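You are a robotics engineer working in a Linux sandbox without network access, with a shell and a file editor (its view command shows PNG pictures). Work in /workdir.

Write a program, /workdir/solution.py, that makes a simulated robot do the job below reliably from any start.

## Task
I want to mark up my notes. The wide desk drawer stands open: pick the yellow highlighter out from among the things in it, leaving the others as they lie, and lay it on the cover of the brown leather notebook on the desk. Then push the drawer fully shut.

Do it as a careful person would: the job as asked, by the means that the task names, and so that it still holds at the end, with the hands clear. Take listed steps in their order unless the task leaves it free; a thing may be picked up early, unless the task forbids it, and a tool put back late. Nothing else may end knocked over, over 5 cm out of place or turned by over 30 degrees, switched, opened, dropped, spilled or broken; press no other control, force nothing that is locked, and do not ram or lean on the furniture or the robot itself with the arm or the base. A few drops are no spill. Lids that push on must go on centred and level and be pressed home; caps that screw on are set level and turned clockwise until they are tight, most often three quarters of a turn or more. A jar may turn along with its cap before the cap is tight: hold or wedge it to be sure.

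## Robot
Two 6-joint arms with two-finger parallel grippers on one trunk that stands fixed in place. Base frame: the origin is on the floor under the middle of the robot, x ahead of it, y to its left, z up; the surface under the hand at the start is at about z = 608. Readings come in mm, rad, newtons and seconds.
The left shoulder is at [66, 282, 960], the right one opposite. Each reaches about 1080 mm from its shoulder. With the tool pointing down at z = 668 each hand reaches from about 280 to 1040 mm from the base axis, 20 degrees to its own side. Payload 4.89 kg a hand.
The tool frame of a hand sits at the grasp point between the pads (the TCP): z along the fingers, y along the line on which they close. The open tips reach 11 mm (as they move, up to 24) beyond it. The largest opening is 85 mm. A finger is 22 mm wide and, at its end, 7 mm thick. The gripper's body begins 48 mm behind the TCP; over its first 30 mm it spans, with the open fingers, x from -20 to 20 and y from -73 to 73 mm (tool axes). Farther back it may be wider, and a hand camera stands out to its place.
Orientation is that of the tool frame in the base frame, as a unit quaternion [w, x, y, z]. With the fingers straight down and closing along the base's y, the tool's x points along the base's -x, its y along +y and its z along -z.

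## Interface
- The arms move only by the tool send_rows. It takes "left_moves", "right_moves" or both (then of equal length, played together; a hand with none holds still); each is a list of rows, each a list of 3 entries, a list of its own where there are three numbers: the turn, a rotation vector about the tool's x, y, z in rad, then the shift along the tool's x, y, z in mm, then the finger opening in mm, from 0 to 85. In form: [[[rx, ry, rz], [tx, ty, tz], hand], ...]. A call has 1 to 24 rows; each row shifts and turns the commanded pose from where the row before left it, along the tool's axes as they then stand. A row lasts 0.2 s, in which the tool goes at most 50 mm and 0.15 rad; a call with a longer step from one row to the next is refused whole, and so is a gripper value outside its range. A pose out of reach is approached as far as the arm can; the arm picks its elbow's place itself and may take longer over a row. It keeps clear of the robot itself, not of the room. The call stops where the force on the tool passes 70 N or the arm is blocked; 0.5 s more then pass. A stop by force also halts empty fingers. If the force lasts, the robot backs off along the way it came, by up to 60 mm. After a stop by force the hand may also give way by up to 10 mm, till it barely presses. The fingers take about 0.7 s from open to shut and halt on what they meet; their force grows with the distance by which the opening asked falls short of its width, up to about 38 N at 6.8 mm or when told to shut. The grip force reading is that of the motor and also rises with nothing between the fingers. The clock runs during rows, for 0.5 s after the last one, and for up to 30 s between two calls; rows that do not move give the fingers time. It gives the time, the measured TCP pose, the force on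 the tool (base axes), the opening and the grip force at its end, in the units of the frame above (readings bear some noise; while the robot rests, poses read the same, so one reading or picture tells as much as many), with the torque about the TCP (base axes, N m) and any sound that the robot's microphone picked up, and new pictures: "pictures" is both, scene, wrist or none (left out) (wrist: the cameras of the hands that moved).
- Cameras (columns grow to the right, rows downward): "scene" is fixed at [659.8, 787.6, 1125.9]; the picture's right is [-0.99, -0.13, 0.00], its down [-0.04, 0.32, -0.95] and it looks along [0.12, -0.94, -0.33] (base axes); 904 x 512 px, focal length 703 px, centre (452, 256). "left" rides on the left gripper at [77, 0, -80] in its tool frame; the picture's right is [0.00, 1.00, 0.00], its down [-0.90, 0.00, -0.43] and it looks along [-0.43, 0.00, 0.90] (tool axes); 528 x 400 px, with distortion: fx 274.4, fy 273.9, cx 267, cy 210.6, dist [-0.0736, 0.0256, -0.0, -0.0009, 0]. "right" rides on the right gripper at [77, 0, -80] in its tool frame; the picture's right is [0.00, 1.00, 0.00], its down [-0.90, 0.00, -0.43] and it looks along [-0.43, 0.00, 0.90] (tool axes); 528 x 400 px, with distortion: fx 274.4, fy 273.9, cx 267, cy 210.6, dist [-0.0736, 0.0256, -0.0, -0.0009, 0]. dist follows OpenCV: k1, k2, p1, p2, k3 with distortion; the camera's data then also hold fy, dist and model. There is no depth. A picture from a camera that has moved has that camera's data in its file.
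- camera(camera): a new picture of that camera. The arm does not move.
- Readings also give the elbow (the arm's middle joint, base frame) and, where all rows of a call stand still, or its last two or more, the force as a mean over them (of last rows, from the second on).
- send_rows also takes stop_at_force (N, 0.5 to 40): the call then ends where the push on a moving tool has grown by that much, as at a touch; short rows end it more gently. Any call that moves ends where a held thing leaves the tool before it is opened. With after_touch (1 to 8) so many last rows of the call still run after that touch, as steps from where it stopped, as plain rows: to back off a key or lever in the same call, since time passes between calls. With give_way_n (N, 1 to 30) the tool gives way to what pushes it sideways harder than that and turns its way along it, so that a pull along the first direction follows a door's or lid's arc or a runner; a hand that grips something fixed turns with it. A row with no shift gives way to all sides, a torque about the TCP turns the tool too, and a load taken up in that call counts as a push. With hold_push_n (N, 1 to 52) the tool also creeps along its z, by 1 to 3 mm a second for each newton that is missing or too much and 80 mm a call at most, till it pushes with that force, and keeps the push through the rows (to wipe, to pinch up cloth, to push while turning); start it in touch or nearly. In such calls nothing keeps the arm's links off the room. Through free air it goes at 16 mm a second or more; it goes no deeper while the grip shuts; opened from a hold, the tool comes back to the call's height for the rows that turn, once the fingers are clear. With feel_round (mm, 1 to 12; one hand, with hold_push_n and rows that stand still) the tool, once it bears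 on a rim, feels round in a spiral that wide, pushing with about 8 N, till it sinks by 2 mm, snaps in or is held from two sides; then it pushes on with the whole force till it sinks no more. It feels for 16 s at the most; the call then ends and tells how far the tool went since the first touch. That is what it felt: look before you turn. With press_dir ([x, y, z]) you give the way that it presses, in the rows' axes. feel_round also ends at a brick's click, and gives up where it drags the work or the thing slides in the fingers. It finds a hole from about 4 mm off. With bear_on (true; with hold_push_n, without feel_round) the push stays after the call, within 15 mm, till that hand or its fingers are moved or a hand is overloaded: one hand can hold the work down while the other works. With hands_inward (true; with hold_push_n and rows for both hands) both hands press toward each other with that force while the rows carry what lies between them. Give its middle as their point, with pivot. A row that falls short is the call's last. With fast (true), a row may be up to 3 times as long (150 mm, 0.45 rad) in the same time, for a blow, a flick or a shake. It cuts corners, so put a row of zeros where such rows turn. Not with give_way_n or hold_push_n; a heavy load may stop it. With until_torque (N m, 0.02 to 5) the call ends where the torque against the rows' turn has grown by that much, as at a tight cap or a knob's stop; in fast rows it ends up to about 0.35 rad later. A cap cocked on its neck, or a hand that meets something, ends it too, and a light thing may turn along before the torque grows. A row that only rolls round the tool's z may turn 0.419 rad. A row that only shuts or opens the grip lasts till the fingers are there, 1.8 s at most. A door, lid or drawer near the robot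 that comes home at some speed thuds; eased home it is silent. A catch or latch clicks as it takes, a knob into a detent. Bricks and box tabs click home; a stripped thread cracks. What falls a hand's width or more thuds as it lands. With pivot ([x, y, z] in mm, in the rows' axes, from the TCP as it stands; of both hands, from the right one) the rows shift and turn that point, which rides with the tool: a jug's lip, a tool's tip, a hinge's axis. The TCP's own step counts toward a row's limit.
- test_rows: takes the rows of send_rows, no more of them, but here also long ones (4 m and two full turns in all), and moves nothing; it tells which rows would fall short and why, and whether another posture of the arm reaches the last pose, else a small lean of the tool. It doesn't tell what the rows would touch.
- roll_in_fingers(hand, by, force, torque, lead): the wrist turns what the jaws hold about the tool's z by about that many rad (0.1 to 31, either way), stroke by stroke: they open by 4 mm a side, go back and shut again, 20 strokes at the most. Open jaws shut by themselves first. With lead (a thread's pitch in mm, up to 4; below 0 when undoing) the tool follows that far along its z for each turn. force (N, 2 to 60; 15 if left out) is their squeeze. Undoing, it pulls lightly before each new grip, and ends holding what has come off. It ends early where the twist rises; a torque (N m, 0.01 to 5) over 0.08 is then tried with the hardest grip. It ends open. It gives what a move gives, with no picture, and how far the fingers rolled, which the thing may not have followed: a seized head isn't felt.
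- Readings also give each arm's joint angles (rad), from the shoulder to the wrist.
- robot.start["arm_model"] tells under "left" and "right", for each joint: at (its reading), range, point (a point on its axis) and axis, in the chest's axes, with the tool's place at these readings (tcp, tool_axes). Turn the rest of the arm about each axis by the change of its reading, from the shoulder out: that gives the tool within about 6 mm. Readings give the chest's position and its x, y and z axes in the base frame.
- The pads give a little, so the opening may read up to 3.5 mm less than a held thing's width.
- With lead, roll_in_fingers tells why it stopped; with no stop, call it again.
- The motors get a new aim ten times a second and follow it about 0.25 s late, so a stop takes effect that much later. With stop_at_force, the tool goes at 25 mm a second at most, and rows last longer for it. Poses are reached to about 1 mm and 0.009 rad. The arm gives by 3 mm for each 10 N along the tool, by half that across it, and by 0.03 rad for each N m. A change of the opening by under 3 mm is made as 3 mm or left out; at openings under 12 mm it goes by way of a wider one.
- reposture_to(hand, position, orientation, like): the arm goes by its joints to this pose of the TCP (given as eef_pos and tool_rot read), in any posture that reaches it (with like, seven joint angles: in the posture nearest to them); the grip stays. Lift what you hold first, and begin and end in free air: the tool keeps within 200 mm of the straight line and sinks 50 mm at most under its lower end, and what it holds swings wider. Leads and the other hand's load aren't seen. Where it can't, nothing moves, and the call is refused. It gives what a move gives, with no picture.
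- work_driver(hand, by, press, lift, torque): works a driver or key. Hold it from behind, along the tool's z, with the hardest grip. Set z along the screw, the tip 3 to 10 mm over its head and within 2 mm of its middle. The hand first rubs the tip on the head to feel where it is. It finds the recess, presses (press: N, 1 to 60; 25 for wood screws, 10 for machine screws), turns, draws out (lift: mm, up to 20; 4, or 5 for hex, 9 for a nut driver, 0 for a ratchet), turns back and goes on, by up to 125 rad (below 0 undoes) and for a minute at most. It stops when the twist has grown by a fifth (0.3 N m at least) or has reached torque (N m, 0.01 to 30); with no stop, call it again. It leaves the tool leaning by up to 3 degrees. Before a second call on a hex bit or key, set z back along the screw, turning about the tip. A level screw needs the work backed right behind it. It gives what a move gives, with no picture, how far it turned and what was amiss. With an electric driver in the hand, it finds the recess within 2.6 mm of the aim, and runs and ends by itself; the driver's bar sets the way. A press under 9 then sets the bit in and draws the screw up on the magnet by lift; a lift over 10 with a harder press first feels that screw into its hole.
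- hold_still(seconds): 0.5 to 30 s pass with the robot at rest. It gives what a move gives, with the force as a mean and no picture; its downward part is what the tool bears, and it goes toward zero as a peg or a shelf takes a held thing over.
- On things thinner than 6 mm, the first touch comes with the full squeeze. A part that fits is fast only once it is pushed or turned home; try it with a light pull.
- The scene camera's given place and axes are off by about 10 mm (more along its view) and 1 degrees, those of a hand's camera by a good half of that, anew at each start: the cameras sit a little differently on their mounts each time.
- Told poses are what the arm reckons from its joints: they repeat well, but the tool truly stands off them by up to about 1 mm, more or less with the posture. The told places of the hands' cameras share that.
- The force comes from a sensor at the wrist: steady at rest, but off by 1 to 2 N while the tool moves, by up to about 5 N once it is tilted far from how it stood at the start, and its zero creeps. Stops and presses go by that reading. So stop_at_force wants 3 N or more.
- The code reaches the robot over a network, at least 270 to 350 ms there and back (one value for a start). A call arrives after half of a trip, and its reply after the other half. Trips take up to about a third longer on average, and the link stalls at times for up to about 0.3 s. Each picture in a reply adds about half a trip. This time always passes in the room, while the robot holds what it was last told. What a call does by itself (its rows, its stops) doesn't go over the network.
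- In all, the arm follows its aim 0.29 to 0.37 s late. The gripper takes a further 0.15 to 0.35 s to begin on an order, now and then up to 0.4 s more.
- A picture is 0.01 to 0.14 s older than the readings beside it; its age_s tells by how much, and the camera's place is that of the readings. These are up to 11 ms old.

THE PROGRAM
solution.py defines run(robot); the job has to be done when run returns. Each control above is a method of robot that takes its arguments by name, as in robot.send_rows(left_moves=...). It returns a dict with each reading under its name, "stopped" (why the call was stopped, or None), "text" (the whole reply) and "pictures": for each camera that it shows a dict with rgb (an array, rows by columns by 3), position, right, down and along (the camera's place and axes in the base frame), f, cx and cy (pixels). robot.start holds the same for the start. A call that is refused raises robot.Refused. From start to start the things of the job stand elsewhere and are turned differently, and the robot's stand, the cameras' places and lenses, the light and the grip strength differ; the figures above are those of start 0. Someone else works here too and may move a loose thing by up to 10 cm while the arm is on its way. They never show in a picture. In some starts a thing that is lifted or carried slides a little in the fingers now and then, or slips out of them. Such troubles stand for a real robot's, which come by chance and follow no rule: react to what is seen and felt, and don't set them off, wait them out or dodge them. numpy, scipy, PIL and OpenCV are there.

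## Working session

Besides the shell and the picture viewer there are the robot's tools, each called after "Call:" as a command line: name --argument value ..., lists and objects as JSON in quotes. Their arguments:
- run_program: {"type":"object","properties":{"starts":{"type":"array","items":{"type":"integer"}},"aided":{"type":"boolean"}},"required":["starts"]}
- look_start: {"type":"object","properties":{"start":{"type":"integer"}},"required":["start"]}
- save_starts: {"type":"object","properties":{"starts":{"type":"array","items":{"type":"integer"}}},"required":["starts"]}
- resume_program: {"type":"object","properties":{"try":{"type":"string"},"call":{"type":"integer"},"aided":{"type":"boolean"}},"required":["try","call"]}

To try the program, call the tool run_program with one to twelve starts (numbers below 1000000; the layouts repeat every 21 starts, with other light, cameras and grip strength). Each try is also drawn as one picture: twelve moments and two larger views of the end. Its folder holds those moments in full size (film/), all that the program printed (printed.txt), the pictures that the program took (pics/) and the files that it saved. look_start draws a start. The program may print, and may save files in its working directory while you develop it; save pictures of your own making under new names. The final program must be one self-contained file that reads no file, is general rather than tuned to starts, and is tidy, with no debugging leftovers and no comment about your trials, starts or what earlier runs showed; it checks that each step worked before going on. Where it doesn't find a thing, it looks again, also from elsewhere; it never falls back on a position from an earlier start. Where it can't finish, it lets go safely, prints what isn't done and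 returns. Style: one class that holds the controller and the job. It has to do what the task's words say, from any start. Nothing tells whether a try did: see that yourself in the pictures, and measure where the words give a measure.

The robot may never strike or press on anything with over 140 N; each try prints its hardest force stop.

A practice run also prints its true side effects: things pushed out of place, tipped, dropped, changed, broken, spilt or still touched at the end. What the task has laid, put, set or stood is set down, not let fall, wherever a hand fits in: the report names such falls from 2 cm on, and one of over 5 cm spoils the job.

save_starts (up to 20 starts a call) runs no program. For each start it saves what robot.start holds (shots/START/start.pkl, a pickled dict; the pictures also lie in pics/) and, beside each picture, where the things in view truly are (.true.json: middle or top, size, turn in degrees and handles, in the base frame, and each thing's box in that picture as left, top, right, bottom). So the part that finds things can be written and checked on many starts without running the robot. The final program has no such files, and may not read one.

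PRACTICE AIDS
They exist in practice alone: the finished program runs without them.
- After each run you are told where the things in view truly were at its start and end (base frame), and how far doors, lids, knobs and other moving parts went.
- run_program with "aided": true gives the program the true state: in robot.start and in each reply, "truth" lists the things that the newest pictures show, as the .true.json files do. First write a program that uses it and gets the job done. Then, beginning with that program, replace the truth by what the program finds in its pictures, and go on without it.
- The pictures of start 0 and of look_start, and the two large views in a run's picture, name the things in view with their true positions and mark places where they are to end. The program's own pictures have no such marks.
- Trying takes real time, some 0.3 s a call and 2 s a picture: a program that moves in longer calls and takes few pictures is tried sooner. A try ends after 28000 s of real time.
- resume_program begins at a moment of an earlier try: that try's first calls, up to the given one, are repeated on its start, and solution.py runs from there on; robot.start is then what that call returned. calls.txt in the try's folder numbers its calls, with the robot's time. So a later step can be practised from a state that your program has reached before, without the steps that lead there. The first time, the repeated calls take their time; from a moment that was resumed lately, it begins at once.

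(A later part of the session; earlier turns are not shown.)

Call:
run_program --starts '[22,23,25,28,29,31]' --aided true

```text
start 22: the program ran to its end; ended at 225 s after 131 calls; force stops 0; side effects: none; picture: runs/010_start22/film.png
truly, at the start (base frame, mm): highlighter middle [587.0, -516.0, 617.0], turned -36.0 degrees; leather notebook middle [674.0, -722.0, 758.0], turned -67.0 degrees; wide desk drawer middle [581.0, -552.0, 636.0], slid to 260.0 (shut 0.0, open 340.0); notebook cover middle [674.0, -724.0, 767.0], turned to -0.0 degrees (shut 0.0, open 170.0); hole punch lever middle [638.0, -423.0, 666.0], turned to -0.0 degrees (shut 0.0, open 16.0); marker pen middle [550.0, -554.0, 616.0], turned 41.0 degrees; pencil middle [516.0, -601.0, 612.0], turned -37.0 degrees; marker pen middle [469.0, -634.0, 616.0], turned 48.0 degrees; marker cap middle [582.0, -590.0, 616.0], turned 41.0 degrees; marker cap middle [505.0, -667.0, 616.0], turned 48.0 degrees; glue stick middle [389.0, -647.0, 620.0], turned -120.0 degrees; hole punch middle [644.0, -431.0, 627.0], turned -147.0 degrees; pencil middle [622.0, -721.0, 612.0], turned -110.0 degrees
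truly, at the end (base frame, mm): highlighter middle [677.0, -723.0, 776.0], turned 110.0 degrees; leather notebook middle [674.0, -722.0, 758.0], turned -67.0 degrees; wide desk drawer middle [765.0, -735.0, 636.0], slid to -0.0 (shut 0.0, open 340.0); notebook cover middle [674.0, -724.0, 767.0], turned to -0.0 degrees (shut 0.0, open 170.0); hole punch lever middle [822.0, -606.0, 666.0], turned to -0.0 degrees (shut 0.0, open 16.0); marker pen middle [707.0, -773.0, 617.0], turned -121.0 degrees; hole punch middle [827.0, -615.0, 627.0], turned -147.0 degrees; eraser middle [734.0, -1024.0, 755.0], turned -127.0 degrees
truly, parts that move: wide desk drawer slides from 0 (shut) to 340 (open) mm: 260 at the start, -0 to 260 on the way, -0 at the end; notebook cover turns from 0 (shut) to 170 (open) degrees: -0 at the start, -0 to -0 on the way, -0 at the end; hole punch lever turns from 0 (shut) to 16 (open) degrees: -0 at the start, -0 to -0 on the way, -0 at the end; stapler arm turns from 0 (shut) to 9 (open) degrees: -0 at the start, -0 to -0 on the way, -0 at the end; laptop lid turns from 0 (shut) to 110 (open) degrees: -0 at the start, -0 to -0 on the way, -0 at the end
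#27 t30 r book [ 675. -719.] pen [ 591. -518.  616.] True (1, [-0.09, 0.0], array([ 0.,  0., 17.]), 'room 4.8')
#43 t77 r DROP 0.5 [ 634. -620.  832.]
Setback: the highlighter is no longer in the fingers.
#46 t80 r let_go
#74 t106 r book [ 675. -719.] pen [ 609. -503.  616.] True (1, [0.0, -0.2], array([30.,  0., 20.]), 'room 4.0')
Done: the highlighter lies on the notebook and the drawer is shut.

start 23: the program ran to its end; ended at 226 s after 132 calls; force stops 0; side effects: none; picture: runs/010_start23/film.png
truly, at the start (base frame, mm): highlighter middle [780.0, -50.0, 617.0], turned 9.0 degrees; leather notebook middle [991.0, -221.0, 758.0], turned -69.0 degrees; wide desk drawer middle [801.0, -80.0, 636.0], slid to 260.0 (shut 0.0, open 340.0); hole punch lever middle [750.0, 52.0, 666.0], turned to -0.0 degrees (shut 0.0, open 16.0); stapler arm middle [781.0, 180.0, 649.0], turned to -0.0 degrees (shut 0.0, open 9.0); wide desk drawer key middle [655.0, -514.0, 685.0], turned to -0.0 degrees (shut 0.0, open 90.0); glue stick middle [733.0, -283.0, 620.0], turned -75.0 degrees; hole punch middle [760.0, 50.0, 627.0], turned -102.0 degrees; stapler middle [780.0, 180.0, 624.0], turned -9.0 degrees; marker pen middle [780.0, -217.0, 616.0], turned 93.0 degrees; index card middle [790.0, -380.0, 609.0], turned -118.0 degrees; calculator middle [780.0, 320.0, 618.0], turned -83.0 degrees; pencil middle [790.0, -160.0, 612.0], turned 8.0 degrees; marker cap middle [829.0, -215.0, 616.0], turned 93.0 degrees; marker pen middle [780.0, -103.0, 616.0], turned 86.0 degrees; notebook cover middle [991.0, -223.0, 767.0], turned to -0.0 degrees (shut 0.0, open 170.0)
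truly, at the end (base frame, mm): highlighter middle [984.0, -221.0, 777.0], turned -20.0 degrees; leather notebook middle [991.0, -221.0, 758.0], turned -69.0 degrees; wide desk drawer middle [1061.0, -80.0, 636.0], slid to -0.0 (shut 0.0, open 340.0); notebook cover middle [991.0, -223.0, 767.0], turned to -0.0 degrees (shut 0.0, open 170.0); glue stick middle [993.0, -283.0, 621.0], turned -75.0 degrees; memory stick middle [1195.0, -364.0, 754.0], turned -20.0 degrees; marker pen middle [1040.0, -217.0, 617.0], turned 93.0 degrees; pencil middle [1050.0, -160.0, 612.0], turned 8.0 degrees; marker pen middle [1040.0, -103.0, 617.0], turned 86.0 degrees; eraser middle [1243.0, -306.0, 755.0], turned -82.0 degrees; marker cap middle [1089.0, -215.0, 617.0], turned 93.0 degrees; wide desk drawer key middle [915.0, -514.0, 685.0], turned to -0.0 degrees (shut 0.0, open 90.0); marker cap middle [1089.0, -106.0, 617.0], turned 86.0 degrees; index card middle [1050.0, -380.0, 609.0], turned -118.0 degrees; hole punch lever middle [1010.0, 52.0, 666.0], turned to -0.0 degrees (shut 0.0, open 16.0)
truly, parts that move: wide desk drawer slides from 0 (shut) to 340 (open) mm: 260 at the start, -0 to 260 on the way, -0 at the end; hole punch lever turns from 0 (shut) to 16 (open) degrees: -0 at the start, -0 to -0 on the way, -0 at the end; stapler arm turns from 0 (shut) to 9 (open) degrees: -0 at the start, -0 to -0 on the way, -0 at the end; wide desk drawer key turns from 0 (shut) to 90 (open) degrees: -0 at the start, -0 to -0 on the way, -0 at the end; notebook cover turns from 0 (shut) to 170 (open) degrees: -0 at the start, -0 to -0 on the way, -0 at the end
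#27 t29 r book [ 989. -225.] pen [785. -50. 616.] True (1, [-0.17, 0.0], array([ 0.,  0., 18.]), 'room 4.4')
#43 t73 r DROP 0.1 [805. -66. 830.]
Setback: the highlighter is no longer in the fingers.
#46 t76 r let_go
#74 t102 r book [ 989. -225.] pen [802. -66. 616.] True (-1, [-0.34, 0.0], array([ 0.,  0., 19.]), 'room 3.7')
Done: the highlighter lies on the notebook and the drawer is shut.

start 25: the program ran to its end; ended at 212 s after 129 calls; force stops 0; side effects: none; picture: runs/010_start25/film.png
truly, at the start (base frame, mm): highlighter middle [730.0, 0.0, 617.0], turned 9.0 degrees; leather notebook middle [935.0, -59.0, 758.0], turned 98.0 degrees; wide desk drawer middle [751.0, -30.0, 636.0], slid to 260.0 (shut 0.0, open 340.0); hole punch lever middle [700.0, 102.0, 666.0], turned to -0.0 degrees (shut 0.0, open 16.0); stapler arm middle [731.0, 230.0, 649.0], turned to -0.0 degrees (shut 0.0, open 9.0); wide desk drawer key middle [605.0, -464.0, 685.0], turned to -0.0 degrees (shut 0.0, open 90.0); glue stick middle [683.0, -233.0, 620.0], turned -75.0 degrees; hole punch middle [710.0, 100.0, 627.0], turned -102.0 degrees; stapler middle [730.0, 230.0, 624.0], turned -9.0 degrees; marker pen middle [730.0, -167.0, 616.0], turned 93.0 degrees; index card middle [740.0, -330.0, 609.0], turned -118.0 degrees; calculator middle [730.0, 370.0, 618.0], turned -83.0 degrees; pencil middle [740.0, -110.0, 612.0], turned 8.0 degrees; notebook cover middle [935.0, -57.0, 767.0], turned to -0.0 degrees (shut 0.0, open 170.0); marker cap middle [779.0, -165.0, 616.0], turned 93.0 degrees; pen middle [870.0, 100.0, 613.0], turned -76.0 degrees
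truly, at the end (base frame, mm): highlighter middle [923.0, -56.0, 777.0], turned 10.0 degrees; leather notebook middle [935.0, -59.0, 758.0], turned 98.0 degrees; wide desk drawer middle [1011.0, -30.0, 636.0], slid to -0.0 (shut 0.0, open 340.0); notebook cover middle [935.0, -57.0, 767.0], turned to -0.0 degrees (shut 0.0, open 170.0); hole punch lever middle [960.0, 102.0, 666.0], turned to -0.0 degrees (shut 0.0, open 16.0); marker pen middle [990.0, -53.0, 617.0], turned 86.0 degrees; pencil middle [1000.0, -110.0, 612.0], turned 8.0 degrees; marker pen middle [990.0, -167.0, 617.0], turned 93.0 degrees; glue stick middle [943.0, -233.0, 621.0], turned -75.0 degrees; marker cap middle [1039.0, -56.0, 617.0], turned 86.0 degrees; hole punch middle [970.0, 100.0, 627.0], turned -102.0 degrees; marker cap middle [1039.0, -165.0, 617.0], turned 93.0 degrees; memory stick middle [1145.0, -314.0, 754.0], turned -20.0 degrees
truly, parts that move: wide desk drawer slides from 0 (shut) to 340 (open) mm: 260 at the start, -0 to 260 on the way, -0 at the end; hole punch lever turns from 0 (shut) to 16 (open) degrees: -0 at the start, -0 to -0 on the way, -0 at the end; stapler arm turns from 0 (shut) to 9 (open) degrees: -0 at the start, -0 to -0 on the way, -0 at the end; wide desk drawer key turns from 0 (shut) to 90 (open) degrees: -0 at the start, -0 to -0 on the way, -0 at the end; notebook cover turns from 0 (shut) to 170 (open) degrees: -0 at the start, -0 to -0 on the way, -0 at the end; laptop lid turns from 0 (shut) to 110 (open) degrees: -0 at the start, -0 to -0 on the way, -0 at the end
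#27 t30 r book [932. -56.] pen [734.   2. 616.] True (1, [0.17, -0.1], array([ 6.,  0., 19.]), 'room 3.3')
#43 t77 r DROP 0.8 [888. -46. 833.]
Setback: the highlighter is no longer in the fingers.
#46 t80 r let_go
#74 t106 r book [932. -56.] pen [888. -46. 776.] True (1, [0.25, -0.2], array([-12.,   0.,  26.]), 'room 0.0')
Done: the highlighter lies on the notebook and the drawer is shut.

start 28: the program ran to its end; ended at 251 s after 167 calls; force stops 0; side effects: none; picture: runs/010_start28/film.png
truly, at the start (base frame, mm): highlighter middle [780.0, 0.0, 617.0], turned 9.0 degrees; leather notebook middle [981.0, 177.0, 758.0], turned 160.0 degrees; wide desk drawer middle [801.0, -30.0, 636.0], slid to 260.0 (shut 0.0, open 340.0); glue stick middle [733.0, -233.0, 620.0], turned -75.0 degrees; marker pen middle [780.0, -167.0, 616.0], turned 93.0 degrees; marker cap middle [829.0, -165.0, 616.0], turned 93.0 degrees; wide desk drawer key middle [655.0, -464.0, 685.0], turned to -0.0 degrees (shut 0.0, open 90.0); pencil middle [790.0, -110.0, 612.0], turned 8.0 degrees; index card middle [790.0, -330.0, 609.0], turned -118.0 degrees; marker pen middle [780.0, -53.0, 616.0], turned 86.0 degrees; marker cap middle [829.0, -56.0, 616.0], turned 86.0 degrees; stapler arm middle [781.0, 230.0, 649.0], turned to -0.0 degrees (shut 0.0, open 9.0); calculator middle [780.0, 370.0, 618.0], turned -83.0 degrees; pencil middle [950.0, -120.0, 612.0], turned -65.0 degrees; notebook cover middle [979.0, 178.0, 767.0], turned to -0.0 degrees (shut 0.0, open 170.0); hole punch lever middle [750.0, 102.0, 666.0], turned to -0.0 degrees (shut 0.0, open 16.0)
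truly, at the end (base frame, mm): highlighter middle [970.0, 177.0, 777.0], turned 0.0 degrees; leather notebook middle [981.0, 177.0, 758.0], turned 160.0 degrees; wide desk drawer middle [1061.0, -30.0, 636.0], slid to -0.0 (shut 0.0, open 340.0); notebook cover middle [979.0, 178.0, 767.0], turned to -0.0 degrees (shut 0.0, open 170.0); laptop lid middle [1271.0, 137.0, 765.0], turned to -0.0 degrees (shut 0.0, open 110.0); laptop middle [1271.0, 137.0, 756.0], turned -87.0 degrees
truly, parts that move: wide desk drawer slides from 0 (shut) to 340 (open) mm: 260 at the start, -0 to 260 on the way, -0 at the end; wide desk drawer key turns from 0 (shut) to 90 (open) degrees: -0 at the start, -0 to -0 on the way, -0 at the end; stapler arm turns from 0 (shut) to 9 (open) degrees: -0 at the start, -0 to -0 on the way, -0 at the end; notebook cover turns from 0 (shut) to 170 (open) degrees: -0 at the start, -0 to -0 on the way, -0 at the end; hole punch lever turns from 0 (shut) to 16 (open) degrees: -0 at the start, -0 to -0 on the way, -0 at the end; laptop lid turns from 0 (shut) to 110 (open) degrees: -0 at the start, -0 to -0 on the way, -0 at the end
#27 t28 l book [978. 177.] pen [784.   1. 616.] True (1, [-0.26, 0.0], array([-6.,  0., 17.]), 'room 4.4')
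Setback: the highlighter has moved.
#34 t52 l let_go
#63 t81 l book [978. 177.] pen [842.  19. 616.] True (1, [0.34, 0.0], array([ 0.,  0., 19.]), 'room 11.3')
#79 t121 l DROP 0.6 [896. 110. 830.]
Setback: the highlighter is no longer in the fingers.
#82 t124 l let_go
#110 t148 l book [978. 177.] pen [904. 110. 776.] True (1, [0.34, 0.0], array([ 0.,  0., 19.]), 'room 7.4')
Done: the highlighter lies on the notebook and the drawer is shut.

start 29: the program ran to its end; ended at 280 s after 176 calls; force stops 0; side effects: highlighter was dropped, not set down; picture: runs/010_start29/film.png
truly, at the start (base frame, mm): highlighter middle [688.0, 48.0, 616.0], turned 2.0 degrees; leather notebook middle [943.0, 80.0, 758.0], turned 108.0 degrees; wide desk drawer middle [751.0, 20.0, 636.0], slid to 260.0 (shut 0.0, open 340.0); stapler arm middle [731.0, 280.0, 649.0], turned to -0.0 degrees (shut 0.0, open 9.0); hole punch lever middle [700.0, 152.0, 666.0], turned to -0.0 degrees (shut 0.0, open 16.0); stapler middle [730.0, 280.0, 624.0], turned -9.0 degrees; calculator middle [730.0, 420.0, 618.0], turned -83.0 degrees; wide desk drawer key middle [605.0, -414.0, 685.0], turned to -0.0 degrees (shut 0.0, open 90.0); hole punch middle [710.0, 150.0, 627.0], turned -102.0 degrees; glue stick middle [683.0, -183.0, 620.0], turned -75.0 degrees
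truly, at the end (base frame, mm): highlighter middle [932.0, 82.0, 777.0], turned 0.0 degrees; leather notebook middle [943.0, 80.0, 758.0], turned 108.0 degrees; wide desk drawer middle [1011.0, 20.0, 636.0], slid to -0.0 (shut 0.0, open 340.0); notebook cover middle [943.0, 82.0, 767.0], turned to -0.0 degrees (shut 0.0, open 170.0); laptop lid middle [1221.0, 187.0, 765.0], turned to -0.0 degrees (shut 0.0, open 110.0); laptop middle [1221.0, 187.0, 756.0], turned -87.0 degrees
truly, parts that move: wide desk drawer slides from 0 (shut) to 340 (open) mm: 260 at the start, 0 to 260 on the way, -0 at the end; stapler arm turns from 0 (shut) to 9 (open) degrees: -0 at the start, -0 to -0 on the way, -0 at the end; hole punch lever turns from 0 (shut) to 16 (open) degrees: -0 at the start, -0 to -0 on the way, -0 at the end; wide desk drawer key turns from 0 (shut) to 90 (open) degrees: -0 at the start, -0 to -0 on the way, -0 at the end; notebook cover turns from 0 (shut) to 170 (open) degrees: -0 at the start, -0 to -0 on the way, -0 at the end; laptop lid turns from 0 (shut) to 110 (open) degrees: -0 at the start, -0 to -0 on the way, -0 at the end
#27 t29 l book [939.  82.] pen [691.  49. 616.] True (1, [-0.42, -0.1], array([11.,  0., 27.]), 'room 4.4')
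   #42 stopped in row 8 (left hand): the held thing left the tool; the comman
Setback: the highlighter slipped out on the way up.
#42 t70 l let_go
#70 t95 l book [939.  82.] pen [703.  51. 616.] True (1, [-0.34, 0.0], array([11.,  0., 24.]), 'room 5.8')
#86 t136 l DROP 0.3 [782.  64. 831.]
Setback: the highlighter is no longer in the fingers.
#89 t139 l let_go
#117 t164 l book [939.  82.] pen [773.  61. 616.] True (1, [0.26, 0.0], array([-12.,   0.,  22.]), 'room 4.0')
Done: the highlighter lies on the notebook and the drawer is shut.

start 31: the program ran to its end; ended at 222 s after 135 calls; force stops 0; side effects: none; picture: runs/010_start31/film.png
truly, at the start (base frame, mm): highlighter middle [730.0, -50.0, 617.0], turned 9.0 degrees; leather notebook middle [909.0, 50.0, 758.0], turned -12.0 degrees; wide desk drawer middle [751.0, -80.0, 636.0], slid to 260.0 (shut 0.0, open 340.0); stapler arm middle [731.0, 180.0, 649.0], turned to -0.0 degrees (shut 0.0, open 9.0); hole punch lever middle [700.0, 52.0, 666.0], turned to -0.0 degrees (shut 0.0, open 16.0); stapler middle [730.0, 180.0, 624.0], turned -9.0 degrees; calculator middle [730.0, 320.0, 618.0], turned -83.0 degrees; wide desk drawer key middle [605.0, -514.0, 685.0], turned to -0.0 degrees (shut 0.0, open 90.0); notebook cover middle [911.0, 50.0, 767.0], turned to -0.0 degrees (shut 0.0, open 170.0); hole punch middle [710.0, 50.0, 627.0], turned -102.0 degrees; glue stick middle [683.0, -283.0, 620.0], turned -75.0 degrees; index card middle [740.0, -380.0, 609.0], turned -118.0 degrees; marker pen middle [730.0, -217.0, 616.0], turned 93.0 degrees; tape dispenser middle [920.0, 290.0, 644.0], turned -70.0 degrees; pen middle [870.0, 50.0, 613.0], turned -76.0 degrees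; marker cap middle [779.0, -215.0, 616.0], turned 93.0 degrees
truly, at the end (base frame, mm): highlighter middle [900.0, 49.0, 776.0], turned 10.0 degrees; leather notebook middle [909.0, 50.0, 758.0], turned -12.0 degrees; wide desk drawer middle [1011.0, -80.0, 636.0], slid to -0.0 (shut 0.0, open 340.0); notebook cover middle [911.0, 50.0, 767.0], turned to -0.0 degrees (shut 0.0, open 170.0); laptop lid middle [1221.0, 87.0, 765.0], turned to -0.0 degrees (shut 0.0, open 110.0); laptop middle [1221.0, 87.0, 756.0], turned -87.0 degrees
truly, parts that move: wide desk drawer slides from 0 (shut) to 340 (open) mm: 260 at the start, -0 to 260 on the way, -0 at the end; stapler arm turns from 0 (shut) to 9 (open) degrees: -0 at the start, -0 to -0 on the way, -0 at the end; hole punch lever turns from 0 (shut) to 16 (open) degrees: -0 at the start, -0 to -0 on the way, -0 at the end; wide desk drawer key turns from 0 (shut) to 90 (open) degrees: -0 at the start, -0 to -0 on the way, -0 at the end; notebook cover turns from 0 (shut) to 170 (open) degrees: -0 at the start, -0 to -0 on the way, -0 at the end; laptop lid turns from 0 (shut) to 110 (open) degrees: -0 at the start, -0 to -0 on the way, -0 at the end
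#27 t30 l book [908.  51.] pen [734. -48. 616.] True (-1, [-0.26, 0.1], array([ 6.,  0., 22.]), 'room 4.3')
#44 t82 l DROP 0.8 [855.  26. 834.]
Setback: the highlighter is no longer in the fingers.
#47 t85 l let_go
#76 t114 l book [908.  51.] pen [859.  60. 776.] True (1, [0.17, 0.0], array([-30.,   0.,  23.]), 'room 7.8')
Done: the highlighter lies on the notebook and the drawer is shut.
```

```bash
cd /workdir && wc -l main.py && sed -n 1,330p main.py
```

```text
967 main.py
"""Take the yellow highlighter from the open drawer, lay it on the notebook, shut the drawer.

Lengths are in mm, angles in rad, forces in N. Desk coordinates are u (into the desk, along the
drawer's runners), v (along the drawer's front, to the left) and z (up).
"""
import itertools
from types import SimpleNamespace

import cv2
import numpy as np
from scipy import ndimage
from scipy.optimize import least_squares
from scipy.spatial import cKDTree
from scipy.spatial.transform import Rotation

UP = np.array([0.0, 0.0, 1.0])
TOOL_DOWN = np.diag([-1.0, 1.0, -1.0])
HANDS = ("left", "right")

# The furniture and the things of the job.
DRAWER_FLOOR, FRONT_TOP, FRONT_THICKNESS = 608.0, 722.0, 18.0
HANDLE_HEIGHT, HANDLE_STANDOFF = 652.0, 32.0
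DESK_UNDERSIDE, DESK_TOP, DESK_OVERHANG = 725.0, 750.0, 20.0
COVER_TOP, COVER_HALF = 768.0, np.array([106.0, 75.0])
PEN_RADIUS, PEN_HALF, YELLOW_LENGTH = 8.5, 65.0, 112.0

# The arm and the gripper.
WRIST_TO_TCP, WRIST_LINK, WRIST_OFFSET = 242.0, 100.0, 134.0
SPAN_MIN, SPAN_MAX, TWIST_MAX, PITCH_MAX = 220.0, 798.0, 2.75, 0.68
CAMERA_IN_TOOL = np.array([77.0, 0.0, -80.0])
FINGER_TIP, WIDE, NARROW = 23.3, 85.0, 26.0
TRAVEL_HEIGHT, PUSH_HEIGHT = 820.0, 688.0

# Camera places round the highlighter: u, v, height over it, yaw and tilt of the tool.
SURVEY = ((-70, 0, 305, 0.0, 0.35), (-20, 0, 345, 0.0, 0.0), (10, 80, 290, -0.6, 0.0),
          (90, 45, 290, 0.0, 0.0), (90, -45, 290, 0.0, 0.0), (10, -80, 290, 0.6, 0.0),
          (45, 0, 285, 0.0, 0.0))
OVERVIEWS = ((600, 100, 1150), (550, -400, 1150), (550, 400, 1150), (750, -100, 1100))
TRIES = 8


def unit(vectors):
    return vectors / np.linalg.norm(vectors, axis=-1, keepdims=True)


def turn(vector):
    return Rotation.from_rotvec(vector).as_matrix()


def wrap(angle):
    return (angle + np.pi) % (2 * np.pi) - np.pi


def need(condition, problem):
    if not condition:
        raise RuntimeError(problem)


class HighlighterJob:
    """The arms' controller, the cameras' reading and the steps of the job."""

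    def __init__(self, robot):
        self.robot = robot
        self.state = robot.start
        chest = np.array(robot.start["chest position"])
        self.shoulder = {h: chest + robot.start["arm_model"][h]["point"][0] for h in HANDS}
        self.opening = {h: WIDE for h in HANDS}
        self.mount = {}
        self.hand = HANDS[0]
        self.heading = self.front = self.edge = self.middle = None
        self.pen = self.book = self.grasp = None
        self.pulled = self.lies_flat = False
        self.setbacks, self.blocked = 0, []

    # ---------------------------------------------------------------- arm

    def pose(self):
        w, x, y, z = self.state[self.hand + "_tool_rot"]
        position = np.array(self.state[self.hand + "_eef_pos"], float)
        return position, Rotation.from_quat([x, y, z, w]).as_matrix()

    def posture(self, position, axes):
        """Shoulder-to-wrist span, the arm's azimuth and the hand's twist from it, for many poses."""
        shoulder = self.shoulder[self.hand]
        along = axes[..., 2]
        wrist = position - WRIST_TO_TCP * along - shoulder
        radius = np.maximum(np.hypot(wrist[..., 0], wrist[..., 1]), WRIST_OFFSET)
        azimuth = np.arctan2(wrist[..., 1], wrist[..., 0])
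        azimuth = azimuth + np.sign(shoulder[1]) * np.arcsin(WRIST_OFFSET / radius)
        side = np.stack([-np.sin(azimuth), np.cos(azimuth), 0 * azimuth], -1)
        link = unit(np.cross(along, side))
        span = np.linalg.norm(np.cross(wrist - WRIST_LINK * link, side), axis=-1)
        twist = np.arctan2(-(axes[..., 1] * link).sum(-1), -(axes[..., 0] * link).sum(-1))
        return span, azimuth, twist

    def reaches(self, position, axes):
        span, _, twist = self.posture(position, axes)
        return (span > SPAN_MIN) & (span < SPAN_MAX) & (abs(twist) < TWIST_MAX)

    def angles(self, position, axes):
        """The tool's tilt and yaw; the yaw is counted so that the wrist never passes its stop."""
        normal = np.cross(-UP, axes[:, 2])
        sine = max(np.linalg.norm(normal), 1e-9)
        tilt = normal / sine * np.arctan2(sine, -axes[2, 2])
        closing = (turn(-tilt) @ axes)[:, 1]
        _, azimuth, twist = self.posture(position, axes)
        around = azimuth + twist
        return np.array([*tilt[:2], around + wrap(np.arctan2(-closing[0], closing[1]) - around)])

    def rows(self, start, goal, step, swing):
        """Rows for a straight line between two poses, none longer than step or turning over swing."""
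        first, way = self.angles(*start), goal[0] - start[0]
        change = self.angles(*goal) - first
        count = int(np.ceil(max(np.linalg.norm(way) / step, np.linalg.norm(change) / swing, 1)))
        path = [turn([a[0], a[1], 0]) @ turn(a[2] * UP) @ TOOL_DOWN
                for a in np.linspace(first, first + change, count + 1)]
        return [[Rotation.from_matrix(a.T @ b).as_rotvec().tolist(), (a.T @ way / count).tolist(),
                 self.opening[self.hand]] for a, b in zip(path, path[1:])]

    def move(self, position, axes=None, opening=None, speed=150.0, guard=None):
        """Go in a straight line; with a guard (N), stop at a touch. True if nothing stopped it."""
        if opening is not None:
            self.opening[self.hand] = opening
        rows = self.rows(self.pose(), (position, self.pose()[1] if axes is None else axes), 0.2 * speed, 0.12)
        options = {"stop_at_force": guard} if guard else {}
        for i in range(0, len(rows), 24):
            self.state = self.robot.send_rows(**{self.hand + "_moves": rows[i:i + 24]}, **options)
            if self.state["stopped"]:
                return False
        need("out of reach" not in self.state["text"] or np.linalg.norm(self.pose()[0] - position) < 12,
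             "a place was out of the arm's reach")
        return True

    def can_follow(self, *poses):
        """Ask the robot whether the hand could go through these poses from where it is."""
        rows = [row for start, goal in zip((self.pose(), *poses), poses) for row in self.rows(start, goal, 200, 0.6)]
        return "fall short" not in self.robot.test_rows(**{self.hand + "_moves": rows[:24]})["text"]

    def shift(self, step, **options):
        return self.move(self.pose()[0] + step, **options)

    def go(self, position, axes=None, **options):
        """Move through free air and make sure of having arrived."""
        for _ in range(2):
            need(self.move(position, axes, **options), f"a move ended early: {self.state['stopped']}")
            if np.linalg.norm(self.pose()[0] - position) < 3:
                return
        need(np.linalg.norm(self.pose()[0] - position) < 12, "the hand fell short of its aim")

    def rise(self):
        height = self.pose()[0][2]
        if height < TRAVEL_HEIGHT - 8:
            need(self.shift((TRAVEL_HEIGHT - height) * UP, speed=80), "the hand could not rise")

    def grip(self, opening):
        self.shift(0 * UP, opening=opening)

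    def holding(self):
        return self.opening[self.hand] == 0 and 11 < self.state[self.hand + "_opening"] < 21

    def park(self):
        self.rise()
        side = np.sign(self.shoulder[self.hand][1])
        aside = np.array([430.0, 560.0 * side, 1100.0])
        if np.linalg.norm(self.pose()[0] - aside) > 20:
            self.shift(max(0.0, 950 - self.pose()[0][2]) * UP)
            self.go(aside, TOOL_DOWN, opening=WIDE, speed=200)

    def use(self, hand):
        """Work with this hand, with the other one out of the way."""
        self.hand = HANDS[1 - HANDS.index(hand)]
        self.park()
        self.hand = hand

    @staticmethod
    def hand_shape(opening):
        """Points on the gripper and its camera in tool axes, and the room that each one wants."""
        def box(x, y, z, step):
            grids = [np.linspace(a, b, int(abs(b - a) / step) + 2) for a, b in (x, y, z)]
            return np.array(list(itertools.product(*grids)))

        half = opening / 2
        tip = np.interp(opening, [0, 30, 60, WIDE], [24, 23, 18.5, 11])
        fingers = np.vstack([box((-11, 11), (half, half + 7), (tip - 38, tip), 8),
                             box((-7.5, 7.5), (half + 7, half + 13.5), (tip - 38, tip - 6), 8)])
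        knuckle = np.array([0, half + 32, tip - 49])
        elbow = np.array([0, np.interp(opening, [0, 30, WIDE], [62, 67, 74]), tip - 95])
        links = np.vstack([box((-19, 19), (half, half + 14), (-75, tip - 38), 12),
                           *(np.linspace([0, half + 14, tip - 39], knuckle, 4) + [x, 0, 0]
                             for x in (-14, 0, 14)),
                           *(np.linspace(knuckle, elbow, 8) + [x, 0, 0] for x in (-14, 0, 14))])
        rim = [(38 * np.cos(a), 38 * np.sin(a), z)
               for a in np.linspace(0, 2 * np.pi, 16, endpoint=False) for z in (-103, -130, -160, -190)]
        body = np.vstack([box((-18, 18), (-42, 42), (-103, -70), 20), rim,
                          box((-54, -30), (-15, 15), (-121, -84), 15),
                          box((60, 99), (-22, 22), (-118, -84), 15)])
        mirror = [1, -1, 1]
        parts = (np.vstack([fingers, fingers * mirror]), np.vstack([links, links * mirror]), body)
        return np.vstack(parts), np.repeat([1.0, 4.0, 5.0], [len(part) for part in parts])

    # ---------------------------------------------------------------- cameras

    def make_view(self, camera, picture):
        told = Rotation.from_matrix(np.array([picture[k] for k in ("right", "down", "along")]).T)
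        rgb = picture["rgb"]
        view = SimpleNamespace(
            rgb=rgb, told=(np.array(picture["position"], float), told.as_matrix()),
            matrix=np.array([[picture["f"], 0, picture["cx"]],
                             [0, picture.get("fy", picture["f"]), picture["cy"]], [0, 0, 1.0]]),
            dist=np.array(picture.get("dist", np.zeros(5)), float),
            tones=np.log(cv2.GaussianBlur(rgb.astype(np.float32), (0, 0), 0.8) + 4),
            free=np.ones(rgb.shape[:2], np.uint8))
        self.seat(view, self.mount.get(camera, np.zeros(6)))
        if camera in HANDS:
            w, x, y, z = self.state[camera + "_tool_rot"]
            points = self.hand_shape(self.state[camera + "_opening"])[0]
            points = Rotation.from_quat([x, y, z, w]).apply(points[points[:, 2] > -78])
            view.free[-24:] = 0
            for column, row in self.project(view, points + self.state[camera + "_eef_pos"]):
                radius = np.interp(row, [270, 400], [22, 40])
                cv2.circle(view.free, (int(column), int(row)), int(radius), 0, -1)
        return view

    @staticmethod
    def seat(view, mount):
        """Correct a view's told pose by the shift and turn of the camera on its mount."""
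        position, axes = view.told
        view.position, view.axes = position + axes @ mount[:3], axes @ turn(mount[3:])

    def picture(self, camera=None):
        camera = camera or self.hand
        return self.make_view(camera, self.robot.camera(camera=camera)["pictures"][camera])

    def look(self, target, eye, yaw=0.0, tilt=0.0):
        """Take a picture from an offset to the target, swung round it as far as the arm's reach demands."""
        self.rise()
        upright = turn(-tilt * self.at(0, 1, 0)) @ turn((self.heading + yaw) * UP) @ TOOL_DOWN
        outward = unit((target - self.shoulder[self.hand]) * [1, 1, 0])
        for back, lean in itertools.product(range(0, 500, 80), sorted(np.arange(-10, 12) * 0.05, key=abs)):
            swing = turn(lean * np.cross(outward, UP))
            axes = swing @ upright
            position = target + swing @ self.at(*eye) - back * outward - axes @ CAMERA_IN_TOOL
            position[2] = max(position[2], TRAVEL_HEIGHT)
            if self.reaches(position, axes) and self.can_follow((position, axes)):
                self.go(position, axes, opening=None if self.holding() else WIDE)
                break
        return self.picture()

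    def look_at(self, place):
        u, _, z = self.in_desk(place)
        return self.look(place, (-130 if z > DESK_UNDERSIDE else max(-130, self.front - 20 - u), 0, 310))

    @staticmethod
    def project(view, points):
        local = (points - view.position) @ view.axes
        x, y = np.moveaxis(local[..., :2] / np.maximum(local[..., 2:], 1.0), -1, 0)
        k1, k2, p1, p2, k3 = view.dist
        r2 = np.minimum(x * x + y * y, 4.0)
        gain = 1 + r2 * (k1 + r2 * (k2 + r2 * k3))
        bent = np.stack([x * gain + 2 * p1 * x * y + p2 * (r2 + 2 * x * x),
                         y * gain + 2 * p2 * x * y + p1 * (r2 + 2 * y * y)], -1)
        return np.clip(bent * np.diag(view.matrix)[:2] + view.matrix[:2, 2], -9999, 9999)

    @staticmethod
    def local_rays(view, pixels):
        flat = cv2.undistortPoints(np.reshape(pixels, (-1, 1, 2)).astype(float), view.matrix, view.dist)
        return np.c_[flat.reshape(-1, 2), np.ones(len(flat))]

    def rays(self, view, pixels):
        return unit(self.local_rays(view, pixels) @ view.axes.T)

    @staticmethod
    def on_level(view, rays, height):
        return view.position + rays * ((height - view.position[2]) / np.minimum(rays[:, 2], -1e-3))[:, None]

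    def sample(self, view, grid):
        """Log colours at a grid of points, masked where the picture does not show them."""
        pixels = self.project(view, grid).astype(np.float32)
        seen = cv2.remap(view.free, pixels, None, cv2.INTER_NEAREST)
        tones = cv2.remap(view.tones, pixels, None, cv2.INTER_LINEAR, borderMode=cv2.BORDER_REPLICATE)
        return np.ma.array(tones, mask=np.repeat(seen[..., None] == 0, 3, -1))

    def calibrate(self, views):
        """Find how the hand's camera sits on its mount from features matched between views."""
        sift, features = cv2.SIFT_create(contrastThreshold=0.01), []
        for view in views:
            grey = cv2.normalize(cv2.cvtColor(view.rgb, cv2.COLOR_RGB2GRAY), None, 0, 255, cv2.NORM_MINMAX)
            spots, codes = sift.compute(grey, [s for s in sift.detect(grey, view.free) if s.size < 12])
            if len(spots) > 10:
                features.append((view, self.local_rays(view, [s.pt for s in spots]), codes))
        pairs = []
        for (one, rays, codes), (other, other_rays, other_codes) in itertools.combinations(features, 2):
            good = [best for best, rival in cv2.BFMatcher().knnMatch(codes, other_codes, k=2)
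                    if best.distance < 0.75 * rival.distance]
            pairs.append((one, other, rays[[m.queryIdx for m in good]], other_rays[[m.trainIdx for m in good]]))
        need(pairs, "the pictures show too little to adjust the camera")

        def misses(mount):
            for view in views:
                self.seat(view, mount)
            pixels = []
            for one, other, rays, other_rays in pairs:
                base = one.position - other.position
                line = np.cross(base, other_rays @ other.axes.T) @ one.axes
                other_line = np.cross(base, rays @ one.axes.T) @ other.axes
                slope = np.linalg.norm(np.c_[line[:, :2], other_line[:, :2]], axis=1) + 1e-9
                pixels.append(one.matrix[0, 0] * (rays * line).sum(1) / slope)
            return np.concatenate(pixels)

        mount, spread = np.zeros(6), np.array([5, 5, 8, 0.01, 0.01, 0.01])
        for gate in (10, 4, 2, 1.5):
            kept = abs(misses(mount)) < gate
            mount = least_squares(lambda m: np.r_[2 * misses(m)[kept], m / spread], mount,
                                  loss="soft_l1", x_scale=spread).x
        need((abs(misses(mount)) < 1).sum() > 80, "the camera could not be adjusted")
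        self.mount[self.hand] = mount

    # ---------------------------------------------------------------- the desk and the notebook

    def at(self, u, v, z):
        """Base coordinates of points given in desk coordinates."""
        return np.stack(np.broadcast_arrays(u, v, z), -1) @ turn(self.heading * UP).T

    def in_desk(self, points):
        return points @ turn(self.heading * UP)

    def find_heading(self, views):
        """The direction of the runners, square to the longest level edges in sight."""
        angles, weights = [], []
        for view in views:
```

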